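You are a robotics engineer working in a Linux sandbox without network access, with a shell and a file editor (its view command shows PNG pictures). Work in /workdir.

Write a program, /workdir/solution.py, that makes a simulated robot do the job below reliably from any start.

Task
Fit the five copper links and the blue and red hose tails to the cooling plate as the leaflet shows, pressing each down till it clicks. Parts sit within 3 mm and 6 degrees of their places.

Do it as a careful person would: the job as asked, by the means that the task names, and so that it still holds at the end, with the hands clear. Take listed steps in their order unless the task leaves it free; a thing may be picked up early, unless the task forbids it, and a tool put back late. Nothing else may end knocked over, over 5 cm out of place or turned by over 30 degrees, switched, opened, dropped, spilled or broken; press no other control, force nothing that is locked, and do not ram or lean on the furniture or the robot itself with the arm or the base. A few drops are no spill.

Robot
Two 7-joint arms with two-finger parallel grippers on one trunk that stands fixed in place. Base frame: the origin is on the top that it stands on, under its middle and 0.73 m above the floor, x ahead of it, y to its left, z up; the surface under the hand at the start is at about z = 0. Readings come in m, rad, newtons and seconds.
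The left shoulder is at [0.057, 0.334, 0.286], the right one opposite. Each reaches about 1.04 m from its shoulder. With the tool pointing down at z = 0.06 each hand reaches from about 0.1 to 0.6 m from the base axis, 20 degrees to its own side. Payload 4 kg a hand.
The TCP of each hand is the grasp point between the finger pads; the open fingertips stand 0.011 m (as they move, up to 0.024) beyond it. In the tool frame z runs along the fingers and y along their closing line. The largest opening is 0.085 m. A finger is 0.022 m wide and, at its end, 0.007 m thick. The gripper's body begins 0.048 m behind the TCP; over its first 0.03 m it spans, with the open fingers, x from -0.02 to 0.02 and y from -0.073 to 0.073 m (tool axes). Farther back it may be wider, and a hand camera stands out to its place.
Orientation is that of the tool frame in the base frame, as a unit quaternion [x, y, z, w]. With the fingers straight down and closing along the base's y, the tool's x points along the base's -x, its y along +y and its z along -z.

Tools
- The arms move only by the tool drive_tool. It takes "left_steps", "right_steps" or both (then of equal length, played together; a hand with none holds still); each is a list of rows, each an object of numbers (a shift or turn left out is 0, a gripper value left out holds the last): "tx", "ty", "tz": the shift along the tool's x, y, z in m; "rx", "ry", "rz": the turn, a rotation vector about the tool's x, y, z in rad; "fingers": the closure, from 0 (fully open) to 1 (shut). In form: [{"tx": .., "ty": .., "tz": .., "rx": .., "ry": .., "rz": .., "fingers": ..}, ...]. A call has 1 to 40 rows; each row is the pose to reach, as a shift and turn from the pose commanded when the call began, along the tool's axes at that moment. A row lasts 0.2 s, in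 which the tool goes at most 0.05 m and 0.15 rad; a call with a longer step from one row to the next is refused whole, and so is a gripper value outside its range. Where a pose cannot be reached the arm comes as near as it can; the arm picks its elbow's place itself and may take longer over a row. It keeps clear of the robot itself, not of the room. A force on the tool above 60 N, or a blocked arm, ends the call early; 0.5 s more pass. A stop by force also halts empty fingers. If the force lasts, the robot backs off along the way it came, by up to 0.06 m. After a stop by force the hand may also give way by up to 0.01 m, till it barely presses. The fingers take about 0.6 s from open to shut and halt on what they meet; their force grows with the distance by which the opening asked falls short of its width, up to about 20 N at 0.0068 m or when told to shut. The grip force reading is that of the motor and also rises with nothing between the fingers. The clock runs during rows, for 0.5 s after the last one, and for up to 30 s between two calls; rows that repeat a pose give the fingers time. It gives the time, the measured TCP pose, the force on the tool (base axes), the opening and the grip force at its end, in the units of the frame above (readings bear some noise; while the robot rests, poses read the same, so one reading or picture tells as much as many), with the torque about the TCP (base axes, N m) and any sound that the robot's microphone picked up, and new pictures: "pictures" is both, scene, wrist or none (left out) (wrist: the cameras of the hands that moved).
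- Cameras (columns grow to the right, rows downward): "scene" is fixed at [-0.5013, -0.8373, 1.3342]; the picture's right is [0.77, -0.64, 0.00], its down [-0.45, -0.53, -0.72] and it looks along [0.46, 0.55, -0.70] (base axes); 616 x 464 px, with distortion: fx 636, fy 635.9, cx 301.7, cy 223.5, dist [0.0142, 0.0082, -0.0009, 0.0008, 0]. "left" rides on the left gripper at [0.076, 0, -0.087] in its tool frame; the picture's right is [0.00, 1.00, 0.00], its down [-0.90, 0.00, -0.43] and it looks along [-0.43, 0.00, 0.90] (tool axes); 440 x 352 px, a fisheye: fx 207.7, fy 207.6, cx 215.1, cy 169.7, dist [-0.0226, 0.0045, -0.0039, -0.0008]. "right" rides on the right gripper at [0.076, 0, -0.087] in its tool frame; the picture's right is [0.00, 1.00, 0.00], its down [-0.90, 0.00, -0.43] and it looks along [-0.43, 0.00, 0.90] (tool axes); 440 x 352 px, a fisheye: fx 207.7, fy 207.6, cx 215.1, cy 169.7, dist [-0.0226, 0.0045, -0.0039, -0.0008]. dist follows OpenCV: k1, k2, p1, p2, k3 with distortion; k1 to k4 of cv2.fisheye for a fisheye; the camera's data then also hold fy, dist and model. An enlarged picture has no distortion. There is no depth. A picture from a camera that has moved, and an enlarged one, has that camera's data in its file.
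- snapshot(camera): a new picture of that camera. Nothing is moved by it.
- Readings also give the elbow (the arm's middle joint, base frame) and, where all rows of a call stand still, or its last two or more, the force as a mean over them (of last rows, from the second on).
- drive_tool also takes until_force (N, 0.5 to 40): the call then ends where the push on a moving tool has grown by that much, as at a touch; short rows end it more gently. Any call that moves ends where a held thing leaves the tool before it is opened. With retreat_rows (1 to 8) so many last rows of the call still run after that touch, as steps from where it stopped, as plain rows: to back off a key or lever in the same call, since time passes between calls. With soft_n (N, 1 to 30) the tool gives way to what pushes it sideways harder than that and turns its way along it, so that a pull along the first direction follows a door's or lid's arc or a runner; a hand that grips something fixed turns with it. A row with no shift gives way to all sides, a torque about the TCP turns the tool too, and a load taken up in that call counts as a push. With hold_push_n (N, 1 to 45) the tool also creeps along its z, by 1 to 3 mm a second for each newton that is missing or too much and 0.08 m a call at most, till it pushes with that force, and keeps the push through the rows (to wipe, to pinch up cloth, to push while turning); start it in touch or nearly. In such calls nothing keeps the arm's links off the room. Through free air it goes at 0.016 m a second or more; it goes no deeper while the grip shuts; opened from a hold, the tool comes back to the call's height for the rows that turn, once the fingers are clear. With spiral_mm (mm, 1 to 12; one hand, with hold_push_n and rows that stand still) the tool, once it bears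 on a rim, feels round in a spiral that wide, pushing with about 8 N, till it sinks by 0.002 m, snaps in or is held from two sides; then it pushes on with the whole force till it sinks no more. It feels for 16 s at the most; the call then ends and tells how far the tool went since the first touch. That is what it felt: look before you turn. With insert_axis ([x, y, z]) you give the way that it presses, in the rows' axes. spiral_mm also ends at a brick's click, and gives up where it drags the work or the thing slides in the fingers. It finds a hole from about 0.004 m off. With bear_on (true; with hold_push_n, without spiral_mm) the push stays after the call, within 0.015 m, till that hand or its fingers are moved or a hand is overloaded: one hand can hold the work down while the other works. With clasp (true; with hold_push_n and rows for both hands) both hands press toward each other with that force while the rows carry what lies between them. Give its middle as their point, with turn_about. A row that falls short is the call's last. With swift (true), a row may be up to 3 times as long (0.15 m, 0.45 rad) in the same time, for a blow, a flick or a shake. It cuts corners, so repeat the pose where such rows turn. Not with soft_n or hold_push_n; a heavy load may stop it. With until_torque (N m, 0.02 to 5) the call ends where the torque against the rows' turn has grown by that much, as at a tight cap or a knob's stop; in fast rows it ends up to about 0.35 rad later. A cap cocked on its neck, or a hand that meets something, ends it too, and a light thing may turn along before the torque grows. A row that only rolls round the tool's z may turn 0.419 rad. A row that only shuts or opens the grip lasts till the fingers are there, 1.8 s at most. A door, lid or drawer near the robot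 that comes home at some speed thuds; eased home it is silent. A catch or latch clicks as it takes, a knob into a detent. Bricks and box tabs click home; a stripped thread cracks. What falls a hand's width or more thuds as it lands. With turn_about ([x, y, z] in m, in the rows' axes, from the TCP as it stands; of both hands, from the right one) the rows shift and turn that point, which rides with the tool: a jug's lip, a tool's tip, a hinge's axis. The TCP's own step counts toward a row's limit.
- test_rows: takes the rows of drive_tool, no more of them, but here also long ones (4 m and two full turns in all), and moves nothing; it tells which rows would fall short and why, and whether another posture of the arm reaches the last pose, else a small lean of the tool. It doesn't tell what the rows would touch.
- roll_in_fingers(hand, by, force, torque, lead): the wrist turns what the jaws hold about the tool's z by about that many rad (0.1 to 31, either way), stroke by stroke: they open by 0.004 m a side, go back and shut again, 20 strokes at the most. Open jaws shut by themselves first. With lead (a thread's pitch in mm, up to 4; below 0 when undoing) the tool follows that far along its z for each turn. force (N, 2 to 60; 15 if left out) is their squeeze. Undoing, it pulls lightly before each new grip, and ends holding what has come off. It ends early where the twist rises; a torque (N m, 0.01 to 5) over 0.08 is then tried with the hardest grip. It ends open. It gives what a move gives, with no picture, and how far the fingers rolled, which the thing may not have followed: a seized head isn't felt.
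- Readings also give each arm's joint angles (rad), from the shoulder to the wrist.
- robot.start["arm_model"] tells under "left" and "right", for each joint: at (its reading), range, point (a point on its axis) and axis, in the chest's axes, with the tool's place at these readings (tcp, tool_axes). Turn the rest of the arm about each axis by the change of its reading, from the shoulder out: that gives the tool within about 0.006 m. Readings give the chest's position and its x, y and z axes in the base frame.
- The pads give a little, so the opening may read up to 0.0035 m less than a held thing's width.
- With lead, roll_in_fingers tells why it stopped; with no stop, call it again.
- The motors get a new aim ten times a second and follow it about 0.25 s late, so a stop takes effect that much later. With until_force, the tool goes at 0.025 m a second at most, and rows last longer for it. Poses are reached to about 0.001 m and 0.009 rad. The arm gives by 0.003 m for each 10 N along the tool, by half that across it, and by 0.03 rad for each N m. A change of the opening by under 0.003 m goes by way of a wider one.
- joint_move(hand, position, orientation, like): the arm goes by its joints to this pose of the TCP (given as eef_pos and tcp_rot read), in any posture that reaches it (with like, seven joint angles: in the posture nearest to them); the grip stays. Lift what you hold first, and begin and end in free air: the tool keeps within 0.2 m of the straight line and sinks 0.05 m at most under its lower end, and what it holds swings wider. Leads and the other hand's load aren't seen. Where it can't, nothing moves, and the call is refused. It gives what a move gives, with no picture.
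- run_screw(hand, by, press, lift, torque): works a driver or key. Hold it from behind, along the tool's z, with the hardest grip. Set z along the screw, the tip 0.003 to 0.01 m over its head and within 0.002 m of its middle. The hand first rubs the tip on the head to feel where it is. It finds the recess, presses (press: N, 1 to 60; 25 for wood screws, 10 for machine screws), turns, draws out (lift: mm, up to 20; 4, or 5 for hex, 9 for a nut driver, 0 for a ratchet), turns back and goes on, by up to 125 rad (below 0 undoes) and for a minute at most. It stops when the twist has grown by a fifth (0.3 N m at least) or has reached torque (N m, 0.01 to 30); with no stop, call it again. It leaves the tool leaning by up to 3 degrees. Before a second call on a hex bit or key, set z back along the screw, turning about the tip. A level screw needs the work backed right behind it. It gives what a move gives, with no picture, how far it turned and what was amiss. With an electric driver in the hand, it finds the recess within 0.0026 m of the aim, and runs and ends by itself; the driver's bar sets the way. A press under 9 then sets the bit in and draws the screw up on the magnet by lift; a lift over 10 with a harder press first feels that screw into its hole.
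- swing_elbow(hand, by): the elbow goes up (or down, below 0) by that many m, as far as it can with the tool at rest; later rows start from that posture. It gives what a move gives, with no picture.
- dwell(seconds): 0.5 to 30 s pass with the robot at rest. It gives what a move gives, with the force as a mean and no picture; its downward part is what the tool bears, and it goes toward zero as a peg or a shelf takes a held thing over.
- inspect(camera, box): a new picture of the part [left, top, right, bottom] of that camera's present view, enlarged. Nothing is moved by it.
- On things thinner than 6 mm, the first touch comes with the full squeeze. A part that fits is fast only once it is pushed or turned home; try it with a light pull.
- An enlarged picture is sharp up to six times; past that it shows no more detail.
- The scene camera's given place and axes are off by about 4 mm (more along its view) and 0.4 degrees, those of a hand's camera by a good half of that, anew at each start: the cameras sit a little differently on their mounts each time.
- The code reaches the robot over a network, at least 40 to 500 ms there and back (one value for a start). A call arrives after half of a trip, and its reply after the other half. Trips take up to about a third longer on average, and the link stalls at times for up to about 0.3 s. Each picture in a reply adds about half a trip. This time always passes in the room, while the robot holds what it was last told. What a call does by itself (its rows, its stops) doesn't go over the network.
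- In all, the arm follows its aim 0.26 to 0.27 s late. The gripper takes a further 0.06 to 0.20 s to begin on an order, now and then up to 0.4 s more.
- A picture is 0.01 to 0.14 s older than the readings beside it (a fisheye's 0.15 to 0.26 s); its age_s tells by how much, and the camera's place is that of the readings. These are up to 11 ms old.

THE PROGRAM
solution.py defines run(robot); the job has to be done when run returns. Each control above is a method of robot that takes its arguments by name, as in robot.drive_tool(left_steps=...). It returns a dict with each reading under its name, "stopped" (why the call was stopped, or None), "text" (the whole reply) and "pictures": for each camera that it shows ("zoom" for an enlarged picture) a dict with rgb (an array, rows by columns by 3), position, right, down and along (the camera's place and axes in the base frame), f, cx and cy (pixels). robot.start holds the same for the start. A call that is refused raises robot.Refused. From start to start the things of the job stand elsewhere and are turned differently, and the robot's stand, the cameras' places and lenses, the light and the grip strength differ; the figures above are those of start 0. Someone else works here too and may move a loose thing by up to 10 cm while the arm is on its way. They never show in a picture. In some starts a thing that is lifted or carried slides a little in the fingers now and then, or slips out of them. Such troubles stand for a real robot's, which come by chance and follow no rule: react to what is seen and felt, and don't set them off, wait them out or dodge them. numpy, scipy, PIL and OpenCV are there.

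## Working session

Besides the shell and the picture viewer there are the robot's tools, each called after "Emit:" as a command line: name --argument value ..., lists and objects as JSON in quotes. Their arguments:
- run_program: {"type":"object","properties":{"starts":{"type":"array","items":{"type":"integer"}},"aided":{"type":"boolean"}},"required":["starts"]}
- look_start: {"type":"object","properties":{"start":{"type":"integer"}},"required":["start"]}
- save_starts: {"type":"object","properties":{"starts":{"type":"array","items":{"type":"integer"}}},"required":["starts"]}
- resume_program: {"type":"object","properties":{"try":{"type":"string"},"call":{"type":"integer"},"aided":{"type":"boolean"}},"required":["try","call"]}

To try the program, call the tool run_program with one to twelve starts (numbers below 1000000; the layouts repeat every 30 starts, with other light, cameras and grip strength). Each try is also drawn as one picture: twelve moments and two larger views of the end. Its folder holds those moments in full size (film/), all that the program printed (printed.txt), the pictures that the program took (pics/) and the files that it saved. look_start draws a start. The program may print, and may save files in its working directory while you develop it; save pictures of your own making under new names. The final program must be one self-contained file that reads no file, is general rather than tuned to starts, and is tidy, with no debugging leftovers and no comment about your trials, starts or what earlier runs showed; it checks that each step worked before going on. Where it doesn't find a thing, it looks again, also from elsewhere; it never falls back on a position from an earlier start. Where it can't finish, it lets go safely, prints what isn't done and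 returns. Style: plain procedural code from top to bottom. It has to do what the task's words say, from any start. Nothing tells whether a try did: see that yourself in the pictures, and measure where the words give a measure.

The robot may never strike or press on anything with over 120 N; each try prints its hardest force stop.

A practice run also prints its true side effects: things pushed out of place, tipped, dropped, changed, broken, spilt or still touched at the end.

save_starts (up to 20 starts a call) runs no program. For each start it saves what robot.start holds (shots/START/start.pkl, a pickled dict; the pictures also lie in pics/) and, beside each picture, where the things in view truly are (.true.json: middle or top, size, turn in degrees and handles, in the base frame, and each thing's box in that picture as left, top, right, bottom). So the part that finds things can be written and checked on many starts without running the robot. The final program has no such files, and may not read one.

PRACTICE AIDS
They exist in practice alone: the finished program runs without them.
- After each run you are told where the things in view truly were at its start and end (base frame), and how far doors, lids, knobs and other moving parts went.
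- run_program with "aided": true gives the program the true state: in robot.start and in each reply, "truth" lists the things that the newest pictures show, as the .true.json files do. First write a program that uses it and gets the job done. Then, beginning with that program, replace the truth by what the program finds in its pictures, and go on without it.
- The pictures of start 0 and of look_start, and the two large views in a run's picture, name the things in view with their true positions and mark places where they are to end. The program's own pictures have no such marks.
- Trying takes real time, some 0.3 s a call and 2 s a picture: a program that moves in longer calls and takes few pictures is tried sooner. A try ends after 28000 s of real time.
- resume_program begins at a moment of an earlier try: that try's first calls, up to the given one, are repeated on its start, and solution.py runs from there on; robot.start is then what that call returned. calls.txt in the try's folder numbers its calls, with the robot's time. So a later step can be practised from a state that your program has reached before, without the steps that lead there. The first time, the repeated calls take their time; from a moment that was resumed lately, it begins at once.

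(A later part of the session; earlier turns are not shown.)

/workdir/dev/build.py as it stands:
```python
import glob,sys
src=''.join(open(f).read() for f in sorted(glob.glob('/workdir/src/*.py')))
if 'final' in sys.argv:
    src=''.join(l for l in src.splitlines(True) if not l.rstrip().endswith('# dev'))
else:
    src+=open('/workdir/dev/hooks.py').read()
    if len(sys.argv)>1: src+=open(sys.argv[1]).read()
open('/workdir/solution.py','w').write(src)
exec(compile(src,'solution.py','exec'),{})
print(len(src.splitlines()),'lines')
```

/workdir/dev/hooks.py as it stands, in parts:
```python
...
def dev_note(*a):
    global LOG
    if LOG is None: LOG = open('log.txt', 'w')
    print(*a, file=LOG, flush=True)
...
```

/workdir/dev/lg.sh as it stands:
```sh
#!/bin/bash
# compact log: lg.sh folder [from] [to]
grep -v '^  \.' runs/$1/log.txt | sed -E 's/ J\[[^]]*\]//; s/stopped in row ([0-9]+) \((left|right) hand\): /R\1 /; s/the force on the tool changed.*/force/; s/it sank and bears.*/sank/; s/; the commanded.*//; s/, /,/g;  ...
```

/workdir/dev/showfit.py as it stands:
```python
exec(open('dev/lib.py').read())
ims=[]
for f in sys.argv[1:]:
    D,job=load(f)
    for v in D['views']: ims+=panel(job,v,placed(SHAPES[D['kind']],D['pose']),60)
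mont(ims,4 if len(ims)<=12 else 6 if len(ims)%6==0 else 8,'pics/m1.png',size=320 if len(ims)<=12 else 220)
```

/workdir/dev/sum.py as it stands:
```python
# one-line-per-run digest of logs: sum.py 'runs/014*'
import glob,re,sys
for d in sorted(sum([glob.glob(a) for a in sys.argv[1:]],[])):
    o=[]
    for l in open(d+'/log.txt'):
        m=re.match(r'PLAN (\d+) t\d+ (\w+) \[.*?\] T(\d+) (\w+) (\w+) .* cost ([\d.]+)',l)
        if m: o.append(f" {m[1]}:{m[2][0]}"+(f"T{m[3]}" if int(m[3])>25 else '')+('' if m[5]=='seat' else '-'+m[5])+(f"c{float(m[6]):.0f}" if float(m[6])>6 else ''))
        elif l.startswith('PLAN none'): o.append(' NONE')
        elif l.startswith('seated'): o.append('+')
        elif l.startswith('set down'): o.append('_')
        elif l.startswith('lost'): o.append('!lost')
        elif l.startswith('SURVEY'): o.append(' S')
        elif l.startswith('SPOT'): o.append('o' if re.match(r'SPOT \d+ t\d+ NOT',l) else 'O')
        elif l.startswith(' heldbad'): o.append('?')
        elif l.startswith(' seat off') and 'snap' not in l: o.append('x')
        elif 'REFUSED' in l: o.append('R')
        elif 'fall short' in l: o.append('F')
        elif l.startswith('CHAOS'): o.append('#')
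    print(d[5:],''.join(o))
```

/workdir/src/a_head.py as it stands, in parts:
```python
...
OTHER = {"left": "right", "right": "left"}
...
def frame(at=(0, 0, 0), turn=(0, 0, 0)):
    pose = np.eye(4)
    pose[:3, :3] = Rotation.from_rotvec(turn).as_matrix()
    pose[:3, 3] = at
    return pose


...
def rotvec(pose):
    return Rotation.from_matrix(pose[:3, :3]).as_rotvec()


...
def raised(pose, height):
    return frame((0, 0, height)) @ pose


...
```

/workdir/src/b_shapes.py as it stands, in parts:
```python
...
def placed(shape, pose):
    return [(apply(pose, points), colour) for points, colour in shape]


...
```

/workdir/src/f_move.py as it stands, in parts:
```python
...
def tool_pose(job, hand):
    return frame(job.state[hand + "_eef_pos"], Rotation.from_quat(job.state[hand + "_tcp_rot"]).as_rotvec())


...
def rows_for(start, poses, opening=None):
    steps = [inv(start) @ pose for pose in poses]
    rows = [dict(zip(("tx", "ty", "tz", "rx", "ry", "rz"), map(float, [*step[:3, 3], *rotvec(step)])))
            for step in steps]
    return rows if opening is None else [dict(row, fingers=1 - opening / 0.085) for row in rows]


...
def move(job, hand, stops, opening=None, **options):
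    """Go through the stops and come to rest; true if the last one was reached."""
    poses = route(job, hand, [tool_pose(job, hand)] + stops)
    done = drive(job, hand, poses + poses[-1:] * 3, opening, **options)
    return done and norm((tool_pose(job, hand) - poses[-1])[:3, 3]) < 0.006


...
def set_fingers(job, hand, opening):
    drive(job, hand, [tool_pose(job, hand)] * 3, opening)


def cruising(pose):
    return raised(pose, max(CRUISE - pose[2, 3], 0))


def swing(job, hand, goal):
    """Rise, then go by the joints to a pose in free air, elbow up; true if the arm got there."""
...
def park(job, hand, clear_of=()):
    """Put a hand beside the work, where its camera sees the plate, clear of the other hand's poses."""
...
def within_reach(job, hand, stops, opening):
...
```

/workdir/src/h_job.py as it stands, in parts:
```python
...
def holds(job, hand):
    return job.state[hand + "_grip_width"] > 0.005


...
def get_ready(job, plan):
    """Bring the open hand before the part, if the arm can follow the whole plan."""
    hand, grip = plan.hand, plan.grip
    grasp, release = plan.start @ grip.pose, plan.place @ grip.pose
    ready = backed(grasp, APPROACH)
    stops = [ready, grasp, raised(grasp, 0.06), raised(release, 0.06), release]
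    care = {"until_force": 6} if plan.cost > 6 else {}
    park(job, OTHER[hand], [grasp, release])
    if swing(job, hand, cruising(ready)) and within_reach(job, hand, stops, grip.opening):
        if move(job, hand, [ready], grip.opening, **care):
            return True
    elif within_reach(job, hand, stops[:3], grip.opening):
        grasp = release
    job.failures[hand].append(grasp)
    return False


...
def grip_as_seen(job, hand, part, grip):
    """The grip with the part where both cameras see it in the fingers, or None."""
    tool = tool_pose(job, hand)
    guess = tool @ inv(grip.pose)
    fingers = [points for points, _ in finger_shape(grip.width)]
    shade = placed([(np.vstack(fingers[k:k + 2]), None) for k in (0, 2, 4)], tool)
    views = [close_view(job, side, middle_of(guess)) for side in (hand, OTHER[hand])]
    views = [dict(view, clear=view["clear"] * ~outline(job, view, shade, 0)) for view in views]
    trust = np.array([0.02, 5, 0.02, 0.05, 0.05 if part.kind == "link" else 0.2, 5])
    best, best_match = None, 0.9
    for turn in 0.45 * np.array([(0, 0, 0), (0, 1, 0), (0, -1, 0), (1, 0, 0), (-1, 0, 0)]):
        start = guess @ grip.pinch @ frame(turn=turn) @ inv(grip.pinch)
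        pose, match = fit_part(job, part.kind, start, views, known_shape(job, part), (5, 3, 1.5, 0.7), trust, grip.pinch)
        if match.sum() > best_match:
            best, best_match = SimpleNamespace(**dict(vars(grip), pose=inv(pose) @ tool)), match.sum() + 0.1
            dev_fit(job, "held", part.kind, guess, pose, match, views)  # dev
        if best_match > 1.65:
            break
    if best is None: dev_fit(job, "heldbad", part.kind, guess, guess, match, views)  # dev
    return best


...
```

```bash
cd /workdir; cp -r src src_v2; python3 dev/sum.py 'runs/014*'; grep -h '^ held' runs/014*/log.txt | awk '{print $3,$4,$5}' | tr -d '[]' | sort -k3,3n | head -8; grep -h '^ before' runs/014*/log.txt | sort -k4,4 | head -4 | cut -c1-140
```

```text
014_start0  S 49:l+ 65:l+ 83:b+ 103:r+ 122:l+ 140:l+ 161:lT98-lie_ 179:lT98-stand_ 198:l+
014_start3  S 49:l+ 66:l+ 85:b+ 105:r+ 124:l!lost S 165:l+ 183:lRF 187:l!lost S 225:l!lost S 265:lT98-standc8!lost S 304:lT98-standc8F 308:lT98-standc8F 312:lT98-standc8F 315:lT98-standc9F 319:lT98-standc9F 323:lT98-standc10F 327:lT98-standc10_ 345:l!lost S 385:l!lost S 423:l 426:l+ 445:lT97-liec8!lost S 486:lT98-liec8!lost S 525:lT98-lie!lost S 568:lT96-standc6_ 584:l+
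014_start4  S 48:l+ 64:l+ 82:b+ 102:r+ 120:l+ 140:l+ 159:l+
014_start6  S 49:l+ 66:l+ 86:b+ 105:rT92-stand_ 123:r+ 143:l+ 163:l+ 181:l+
014_start8  S 48:l+ 64:l+ 82:b+ 101:r+ 118:l+ 136:l+ 155:lT97-standF 160:lT97-standc6F 163:lT97-standc7F 167:lT97-standc7_ 185:l+
014_start9  S 49:l+ 65:l+ 84:b+ 104:rT91-stand_ 122:r S 156:rT93-stand_ 172:r+ 190:l!lost S 230:l+ 248:lRF 252:lR 254:lc8R 256:lc8+ 274:lT98-lie_ 292:lT98-stand_ 311:l+
red 0.81 0.39
red 0.97 0.39
red 0.99 0.4
red 0.9 0.45
link 0.93 0.87
blue 0.98 0.93
link 0.95 0.93
link 0.95 0.93
 before 127 red [0.35] shift [-1.1, 3.2, -2.4] turn [-4.5, 3.4, 0.0] | vs true [-20.1, -18.0, 14.9] yaw 0.0 tilt 5.7/92
 before 280 link [0.87] shift [-0.0, -1.0, -0.6] turn [0.3, -0.1, -0.1] | vs true [0.6, 0.2, -1.7] yaw 0.3 tilt 97.7/98
 before 90 blue [0.87] shift [-0.0, -1.8, 0.1] turn [-4.5, 0.0, -0.8] | vs true [-0.4, 0.5, 1.5] yaw 0.0 tilt 4.5/0
 before 142 link [0.89] shift [0.0, -0.7, 0.0] turn [-1.4, 1.7, -0.5] | vs true [0.2, 1.0, -0.7] yaw -0.6 tilt 2.2/0
```

```bash
cd /workdir && for s in 3 8 9; do grep -E 'fall short|REFUSED' runs/014_start$s/log.txt | sed -E "s/.*(test|joint_move) (.)[a-z]* ('.* would fall short: )?/\2 /; s/\(1 is at the shoulder\)//; s/; (another|no clear) posture.*//" | cut -c1-120; done; W=150 dev/lg.sh 014_start9 | sed -n '/^PLAN 104/,/^SURVEY/p' | head -12;  grep -E '^  [.!] (11[2-9]|12[0-2]) ' runs/014_start9/log.txt | sed -E 's/ J\[[^]]*\]//' | cut -c1-110; python3 dev/showfit.py $(grep -l . runs/014_start9/11*held.pkl) $(for s in 0 4; do n=$(grep '^ held .* red' runs/014_start$s/log.txt | head -1 | awk '{print $2}'); ls runs/014_start$s/*$n*held.pkl; done)
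```

```text
l REFUSED it found no way there; nothing moved
l row 5, 6, 7 (row 5: the arm would meet the other arm; short by 0.044 m and 0.052 rad
r row 5, 6, 7, 8, 9, 10 (row 5: joint 4 at its end ; short by 0.394 m and 0.419 rad
r row 11 (row 11: joint 4 at its end ; short by 0.011 m and 3.403 rad
r row 10 (row 10: joint 4 at its end ; short by 0.024 m and 4.887 rad
r row 6, 7, 8, 9, 10 (row 6: joint 4 at its end ; short by 0.423 m and 0.454 rad
r row 11, 12 (row 11: joint 6, 7 at its end ; short by 0.001 m and 0.192 rad
r row 6, 7, 8, 9, 10, 11 (row 6: joint 4 at its end ; short by 0.415 m and 0.436 rad
l row 11, 12 (row 11: joint 7 at its end ; short by 0.002 m and 0.838 rad
l row 11, 12 (row 11: joint 7 at its end ; short by 0.003 m and 0.873 rad
l "left hand would fall short: row 6, 7, 8, 9, 10 (row 6: the arm would meet the robot's body; short by 0.026 m and 0.31
l REFUSED it found no way there; nothing moved
l row 5 (row 5: the arm would meet the other arm; short by 0.007 m and 0.035 rad
l REFUSED it found no way there; nothing moved
l REFUSED it found no way there; nothing moved
PLAN 104 t262 red [378,-490,9] T91 right stand [360,-370,12] cost 4.3 slant 57 lean 34 tw -0.7/2.1 w20/40
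 before 109 red [0.96] shift [0.9,-0.3,0.1] turn [-2.1,0.4,0] | [-0.5,1.3,0.2] yaw 0.0 tilt 93.2/92
 held 117 red [0.81 0.39] shift [-0.2,-0.1,3] turn [-1.2,-0.2,1.1] | [0,-0.3,0.6] yaw 0.0 tilt 1.2/1
 held 117 red [0.9  0.45] shift [-0.1,-0,0.8] turn [25,0.4,-2.3] | [0.9,1.1,-1.3] yaw 0.0 tilt 25.0/1
  ! 120 t310 drive r n14 {'uf': 2.5} p[350.3,-387.7,45.8] w0.0185 F[0.1,0.4,-0.6]  R10 force
set down
PLAN 122 t314 red [359,-371,42] T0 right seat [347,-210,54] cost 0.1 slant 0 lean 0 tw 0.1/0.6 w10/30
 before 127 red [0.35] shift [-1.1,3.2,-2.4] turn [-4.5,3.4,0] | [-20.1,-18,14.9] yaw 0.0 tilt 5.7/92
SURVEY 156 t379 l[428,120,41]T0m0.98 l[163,-244,7]T98m0.94 l[192,-333,38]T17m0.95 r[385,-348,20]T93m0.92 NOT
  . 112 t280 drive r n3  p[376.5, -486.6, 28.0] w0.0185 F[0.0, 0.0, -0.5]  
  . 113 t286 drive r n22  p[366.6, -442.5, 72.2] w0.0185 F[-0.4, -0.8, -0.9]  
  . 114 t291 drive r n22  p[350.9, -386.9, 64.8] w0.0185 F[-0.4, 1.4, -0.4]  
  . 115 t292 drive r n4  p[351.1, -387.2, 64.6] w0.0185 F[-0.8, -0.1, -0.3]  
  . 118 t305 drive r n14  p[352.4, -385.6, 69.6] w0.0185 F[0.1, -1.7, -0.5]  
  . 119 t307 drive r n6 {'until_force': 2.5} p[352.2, -387.2, 53.5] w0.0185 F[-1.0, 0.2, -0.7]  
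  ! 120 t310 drive r n14 {'until_force': 2.5} p[350.3, -387.7, 45.8] w0.0185 F[0.1, 0.4, -0.6]  stopped in row
  . 121 t312 drive r n3  p[350.3, -387.8, 45.8] w0.0401 F[-0.7, 0.4, 0.1]  
  . 122 t314 drive r n7  p[335.2, -414.8, 95.4] w0.0401 F[-0.5, -0.1, 0.2]  
```

View /workdir/pics/m1.png

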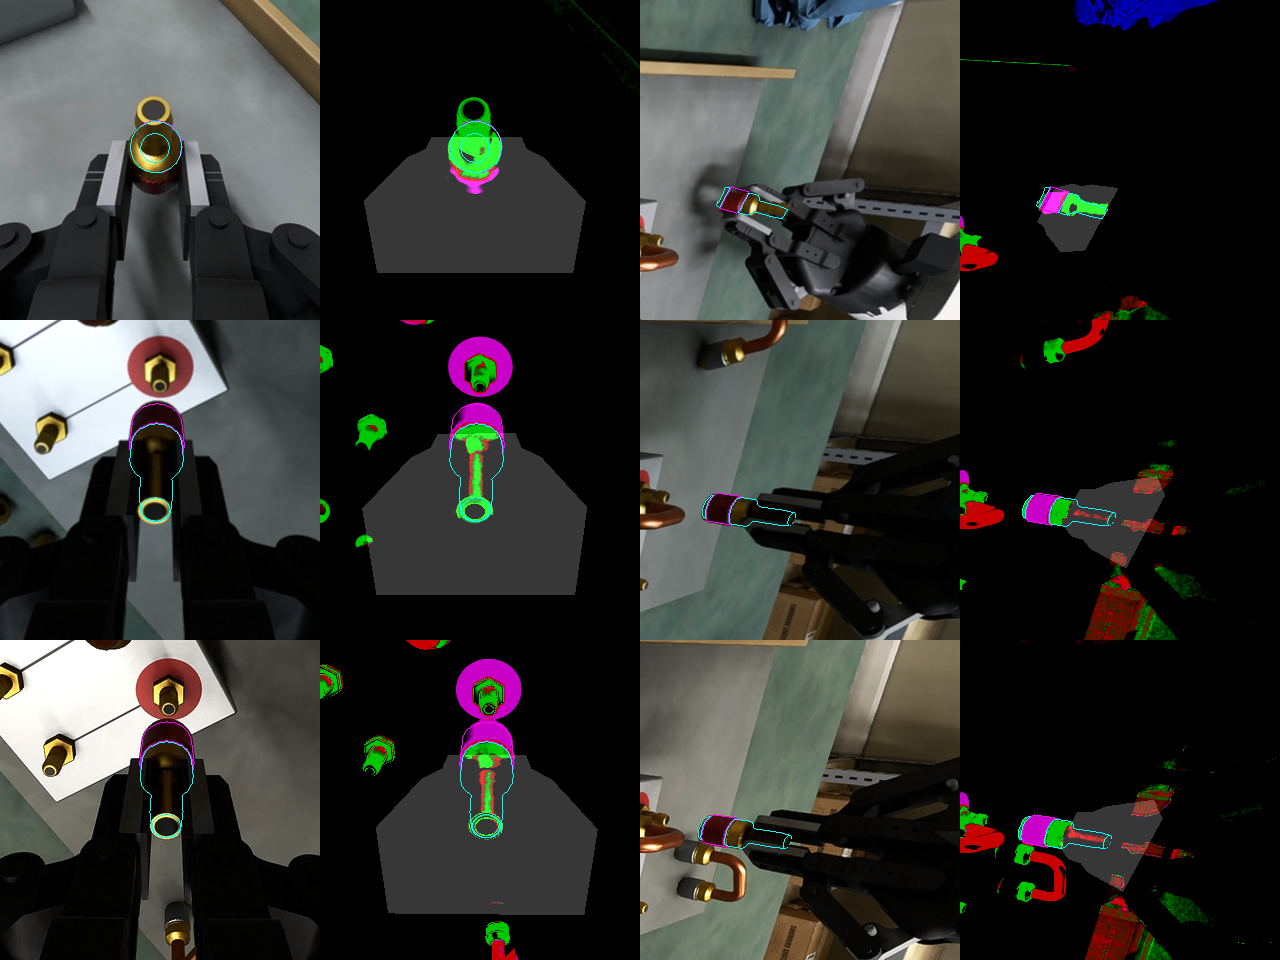

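```bash
cd /workdir && python3 - <<'E'
def sub(f,a,b):
    s=open(f).read(); assert s.count(a)==1,(f,a,s.count(a)); open(f,'w').write(s.replace(a,b))
f='src/h_job.py'
sub(f,'''    shade = placed([(np.vstack(fingers[k:k + 2]), None) for k in (0, 2, 4)], tool)
''','''    shade = placed([(np.vstack(fingers[k:k + 2]), None) for k in (0, 2, 4) if grip.width < 0.015], tool)
''')
sub(f,'''match.sum() + 0.1
''','''match.sum() + 0.25
''')
sub(f,'if best_match > 1.65:','if best_match > 1.75:')
sub(f,'''    stops = [ready, grasp, raised(grasp, 0.06), raised(release, 0.06), release]
    care = {"until_force": 6} if plan.cost > 6 else {}
    park(job, OTHER[hand], [grasp, release])
    if swing(job, hand, cruising(ready)) and within_reach(job, hand, stops, grip.opening):
        if move(job, hand, [ready], grip.opening, **care):
            return True
    elif within_reach(job, hand, stops[:3], grip.opening):
''','''    stops = [cruising(ready), ready, grasp, raised(grasp, 0.06), raised(release, 0.06), release]
    care = {"until_force": 6} if plan.cost > 6 else {}
    park(job, OTHER[hand], [grasp, release])
    swung = swing(job, hand, stops[0])
    if within_reach(job, hand, stops, grip.opening):
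        if (swung or move(job, hand, stops[:1])) and move(job, hand, [ready], grip.opening, **care):
            return True
    elif within_reach(job, hand, stops[:4], grip.opening):
''')
f='src/f_move.py'
sub(f,'''    steps = [inv(start) @ pose for pose in poses]
    rows = [dict(zip(("tx", "ty", "tz", "rx", "ry", "rz"), map(float, [*step[:3, 3], *rotvec(step)])))
            for step in steps]
''','''    """Rows for the poses, with turns that run on past half a turn."""
    rows, last = [], np.zeros(3)
    for step in inv(start) @ np.array(poses):
        turn = rotvec(step)
        last = min(turn, turn * (1 - 2 * np.pi / (norm(turn) + 1e-9)), key=lambda turn: norm(turn - last))
        rows.append(dict(zip(("tx", "ty", "tz", "rx", "ry", "rz"), map(float, [*step[:3, 3], *last]))))
''')
E
cat > dev/chaos.py <<'E'

# ---- chaos: let parts fall over the plate (practice only)
_carry = carry
CH = np.random.default_rng(int(time.time() * 1e3) % 2 ** 32)
DROPS = {}
def carry(job, hand, part, grip, place):
    _carry(job, hand, part, grip, place)
    n = len(job.fitted)
    if place[2, 3] > 0.05 and holds(job, hand) and DROPS.get(n, 0) < 1 and CH.random() < (0.35 if n < 2 else 0.8):
        DROPS[n] = 1
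        here = tool_pose(job, hand)
        up = raised(here, 0.135 - (here @ inv(grip.pose))[2, 3])
        off = np.r_[CH.uniform(-0.8, 0.25) * (place[0, 3] - job.plate[0, 3]) * 2, CH.uniform(-0.06, 0.06), 0]
        mid = frame(off, (0, 0, 0)) @ up
        mid = mid @ frame(turn=CH.normal(0, 0.15, 3))
        move(job, hand, [up, mid])
        dev_note('CHAOS')
        set_fingers(job, hand, 0.03); set_fingers(job, hand, 0)
E
python3 dev/build.py dev/chaos.py
```

```text
1255 lines
```

Emit:
run_program --starts '[5,7,10,12,13]' --aided true

```text
start 5: the program ran to its end; ended at 1316 s after 507 calls; force stops 0; side effects: water in was dropped, not set down; water out was dropped, not set down; picture: runs/015_start5/film.png
truly, at the start (base frame, m): copper link middle [0.343, 0.146, 0.042], turned 125.0 degrees; copper link middle [0.116, 0.018, 0.03], turned -178.0 degrees; copper link middle [0.195, 0.215, 0.042], turned -2.0 degrees; copper link middle [0.187, -0.368, 0.042], turned 11.0 degrees; copper link middle [0.14, -0.252, 0.03], turned -80.0 degrees; blue hose tail middle [0.258, -0.394, 0.038], turned -20.0 degrees; red hose tail middle [0.276, -0.283, 0.038], turned 153.0 degrees; leaflet middle [0.569, -0.062, 0.133], turned -89.0 degrees; cooling plate middle [0.263, -0.095, 0.042], turned -90.0 degrees; cooling kit board middle [0.293, -0.095, 0.018], turned -90.0 degrees; orange polishing cloth middle [0.516, 0.351, 0.021]; blue t-shirt middle [0.555, -0.492, 0.044]
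truly, at the end (base frame, m): copper link middle [0.297, -0.049, 0.084], turned 90.0 degrees; copper link middle [0.297, -0.141, 0.084], turned 90.0 degrees; copper link middle [0.229, -0.003, 0.084], turned 90.0 degrees; copper link middle [0.229, -0.187, 0.084], turned 90.0 degrees; copper link middle [0.229, -0.095, 0.084], turned -90.0 degrees; blue hose tail middle [0.297, 0.02, 0.081], turned -151.0 degrees; red hose tail middle [0.297, -0.21, 0.081], turned -80.0 degrees; orange polishing cloth middle [0.516, 0.351, 0.021]; blue t-shirt middle [0.555, -0.492, 0.044]; cooling plate middle [0.263, -0.095, 0.042], turned -90.0 degrees; cooling kit board middle [0.293, -0.095, 0.018], turned -90.0 degrees; leaflet middle [0.569, -0.062, 0.133], turned -89.0 degrees
All seven parts are home.

start 7: the program ran to its end; ended at 906 s after 393 calls; force stops 0; side effects: none; picture: runs/015_start7/film.png
truly, at the start (base frame, m): copper link middle [0.193, 0.185, 0.037], turned -174.0 degrees; copper link middle [0.185, 0.106, 0.03], turned -44.0 degrees; copper link middle [0.234, 0.358, 0.042], turned 32.0 degrees; copper link middle [0.414, -0.273, 0.042], turned -3.0 degrees; copper link middle [0.309, -0.236, 0.042], turned 99.0 degrees; blue hose tail middle [0.438, -0.179, 0.038], turned 178.0 degrees; red hose tail middle [0.454, -0.084, 0.038], turned -71.0 degrees; orange polishing cloth middle [0.566, 0.501, 0.021]; cooling plate middle [0.313, 0.055, 0.042], turned -90.0 degrees; leaflet middle [0.609, 0.004, 0.133], turned -92.0 degrees; cooling kit board middle [0.343, 0.055, 0.018], turned -90.0 degrees
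truly, at the end (base frame, m): copper link middle [0.347, 0.009, 0.084], turned -90.0 degrees; copper link middle [0.341, 0.311, 0.021], turned 150.0 degrees; copper link middle [0.234, 0.358, 0.042], turned 32.0 degrees; copper link middle [0.347, 0.101, 0.084], turned 90.0 degrees; copper link middle [0.309, -0.236, 0.042], turned 99.0 degrees; blue hose tail middle [0.291, 0.222, 0.021], turned -96.0 degrees; red hose tail middle [0.454, -0.084, 0.038], turned -71.0 degrees; orange polishing cloth middle [0.566, 0.501, 0.021]; blue t-shirt middle [0.605, -0.342, 0.044]; leaflet middle [0.609, 0.004, 0.133], turned -92.0 degrees; cooling plate middle [0.313, 0.055, 0.042], turned -90.0 degrees; cooling kit board middle [0.343, 0.055, 0.018], turned -90.0 degrees
Not done: blue hose tail, red hose tail, near left link, near middle link, near right link

start 10: the program ran to its end; ended at 857 s after 368 calls; force stops 0; side effects: none; picture: runs/015_start10/film.png
truly, at the start (base frame, m): copper link middle [0.182, 0.294, 0.035], turned -159.0 degrees; copper link middle [0.407, 0.032, 0.042], turned 67.0 degrees; copper link middle [0.366, 0.295, 0.042], turned -8.0 degrees; copper link middle [0.364, -0.326, 0.042], turned -25.0 degrees; copper link middle [0.239, -0.249, 0.042], turned -27.0 degrees; blue hose tail middle [0.176, -0.002, 0.026], turned 79.0 degrees; red hose tail middle [0.404, -0.228, 0.038], turned 69.0 degrees; leaflet middle [0.63, -0.033, 0.133], turned -90.0 degrees; cooling plate middle [0.313, 0.005, 0.042], turned -90.0 degrees; cooling kit board middle [0.343, 0.005, 0.018], turned -90.0 degrees; blue t-shirt middle [0.605, -0.392, 0.044]
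truly, at the end (base frame, m): copper link middle [0.279, -0.087, 0.084], turned 90.0 degrees; copper link middle [0.279, 0.005, 0.084], turned 90.0 degrees; copper link middle [0.347, 0.051, 0.084], turned -90.0 degrees; copper link middle [0.347, -0.041, 0.084], turned 90.0 degrees; copper link middle [0.279, 0.097, 0.084], turned -90.0 degrees; blue hose tail middle [0.347, 0.12, 0.081], turned 103.0 degrees; red hose tail middle [0.347, -0.11, 0.081], turned 97.0 degrees; orange polishing cloth middle [0.566, 0.451, 0.021]; blue t-shirt middle [0.605, -0.392, 0.044]; cooling plate middle [0.313, 0.005, 0.042], turned -90.0 degrees; cooling kit board middle [0.343, 0.005, 0.018], turned -90.0 degrees
All seven parts are home.

start 12: the program ran to its end; ended at 1272 s after 578 calls; force stops 0; side effects: none; picture: runs/015_start12/film.png
truly, at the start (base frame, m): copper link middle [0.142, 0.224, 0.03], turned -67.0 degrees; copper link middle [0.114, 0.021, 0.03], turned -113.0 degrees; copper link middle [0.393, 0.228, 0.042], turned 101.0 degrees; copper link middle [0.177, -0.227, 0.042], turned 139.0 degrees; copper link middle [0.302, -0.349, 0.042], turned -5.0 degrees; blue hose tail middle [0.404, -0.219, 0.038], turned -30.0 degrees; red hose tail middle [0.167, -0.052, 0.038], turned -30.0 degrees; leaflet middle [0.581, 0.08, 0.133], turned -91.0 degrees; orange polishing cloth middle [0.516, 0.451, 0.021]; blue t-shirt middle [0.555, -0.392, 0.044]; cooling plate middle [0.263, 0.005, 0.042], turned -90.0 degrees; cooling kit board middle [0.293, 0.005, 0.018], turned -90.0 degrees
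truly, at the end (base frame, m): copper link middle [0.229, 0.097, 0.084], turned -90.0 degrees; copper link middle [0.27, 0.01, 0.077], turned -57.0 degrees; copper link middle [0.229, 0.005, 0.084], turned -89.0 degrees; copper link middle [0.297, 0.051, 0.084], turned 90.0 degrees; copper link middle [0.297, -0.041, 0.084], turned 90.0 degrees; blue hose tail middle [0.297, 0.12, 0.081], turned 55.0 degrees; red hose tail middle [0.297, -0.11, 0.081], turned -102.0 degrees; orange polishing cloth middle [0.516, 0.451, 0.021]; blue t-shirt middle [0.555, -0.392, 0.044]; leaflet middle [0.581, 0.08, 0.133], turned -91.0 degrees; cooling plate middle [0.263, 0.005, 0.042], turned -90.0 degrees; cooling kit board middle [0.293, 0.005, 0.018], turned -90.0 degrees
Not done: near right link

start 13: the program ran to its end; ended at 1556 s after 716 calls; force stops 0; side effects: water link was dropped, not set down; water in was dropped, not set down; picture: runs/015_start13/film.png
truly, at the start (base frame, m): copper link middle [0.182, 0.245, 0.03], turned 121.0 degrees; copper link middle [0.182, 0.061, 0.03], turned -81.0 degrees; copper link middle [0.282, 0.24, 0.042], turned -50.0 degrees; copper link middle [0.191, -0.074, 0.03], turned 106.0 degrees; copper link middle [0.452, -0.338, 0.042], turned 104.0 degrees; blue hose tail middle [0.353, -0.189, 0.038], turned -34.0 degrees; red hose tail middle [0.313, -0.295, 0.038], turned 91.0 degrees; leaflet middle [0.592, 0.023, 0.133], turned -89.0 degrees; cooling plate middle [0.313, 0.005, 0.042], turned -90.0 degrees; cooling kit board middle [0.343, 0.005, 0.018], turned -90.0 degrees; blue t-shirt middle [0.605, -0.392, 0.044]; orange polishing cloth middle [0.566, 0.451, 0.021]
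truly, at the end (base frame, m): copper link middle [0.279, 0.005, 0.084], turned -90.0 degrees; copper link middle [0.347, -0.041, 0.084], turned -90.0 degrees; copper link middle [0.279, 0.097, 0.084], turned -91.0 degrees; copper link middle [0.347, 0.051, 0.084], turned 90.0 degrees; copper link middle [0.279, -0.087, 0.084], turned -90.0 degrees; blue hose tail middle [0.347, 0.12, 0.081], turned 35.0 degrees; red hose tail middle [0.347, -0.11, 0.081], turned 135.0 degrees; orange polishing cloth middle [0.566, 0.451, 0.021]; blue t-shirt middle [0.605, -0.392, 0.044]; cooling plate middle [0.313, 0.005, 0.042], turned -90.0 degrees; leaflet middle [0.592, 0.023, 0.133], turned -89.0 degrees; cooling kit board middle [0.343, 0.005, 0.018], turned -90.0 degrees
All seven parts are home.
```

```bash
cd /workdir && wc -l src/*.py && python3 dev/sum.py 'runs/015*'
```

```text
   97 src/a_head.py
  129 src/b_shapes.py
  146 src/c_see.py
   81 src/d_fit.py
  139 src/e_find.py
  195 src/f_move.py
  186 src/g_plan.py
  206 src/h_job.py
 1179 total
015_start10  S 48:l+ 65:l+ 84:b#!lost S 126:bT96-standc11_ 144:b+ 162:r+ 180:l+ 200:l#!lost S 243:lT64c7+ 260:l#!lost S 304:lFF 308:lFF 311:lc6FF 315:lc10FF 319:lc10FF 322:lc10FF 326:lc10FF 329:l-stand_ 347:l+
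015_start12  SO 58:l#!lost SO 108:l+ 127:l+ 146:b#!lost SO 199:b+ 217:r#!lost S 259:rT83-standc7!lost S 299:rT92-lie!lost S 340:rT93-standc9RFF 344:rT93-lie_ 361:rT92-stand_ 379:r+ 396:l+ 415:l#!lost S 458:lT96-standc8_ 475:l+ NONE S NONE S NONE S NONE
015_start13  S 48:l+ 64:l+ 81:b#!lost S 125:bT91-liec18 SO 172:bT92-liec18_ 189:bT91-stand!lost S 231:bT90-standc7_ 248:b+ 268:r+ 285:l#!lost S 329:l+ 346:l#!lost S 389:lT98-standc7RF 393:lT98-standc8RF 396:lT98-standc8RF 399:lT98-standc9RFF 402:lT98-lie_ 419:lT98-stand_ 437:l!lost S 476:l+ 493:lT96-standc8_ 510:l S 543:lT99-lie!lost S 582:lT100-lie_ 598:lT98-stand_ 617:l#!lost S 660:lT26-liec20!lost S 698:l+
015_start5  S 51:l+ 67:l#!lost S 109:lT67-stand_ 126:l+ 144:b#!lost S 188:bT95-lie_ 204:bT92-stand_ 223:b+ 242:r#!lost S NONE S 312:rT94-liec19?_ 329:rT92-stand_ 346:r+ 364:l#!lost S 408:l+ 424:l+ 443:l#!lost S 487:l+
015_start7  SO 58:l+ 75:l#!lost SO 126:lT91-lie_ 145:l+ 165:b#!lost S 209:lT101-lie_ NONE S NONE SO 290:bT95-liec21RFF 294:bT95-liec21 S 331:bT95-liec25RFF 335:bT95-liec25FF 338:bT95-liec29RFF 341:bT95-liec29FF NONE S 372:bT95-liec21RFF 376:bT95-liec21FF 379:bT95-liec25RFF 382:bT95-liec25FF 385:bT95-liec29RFF 388:bT95-liec29FF NONE
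```

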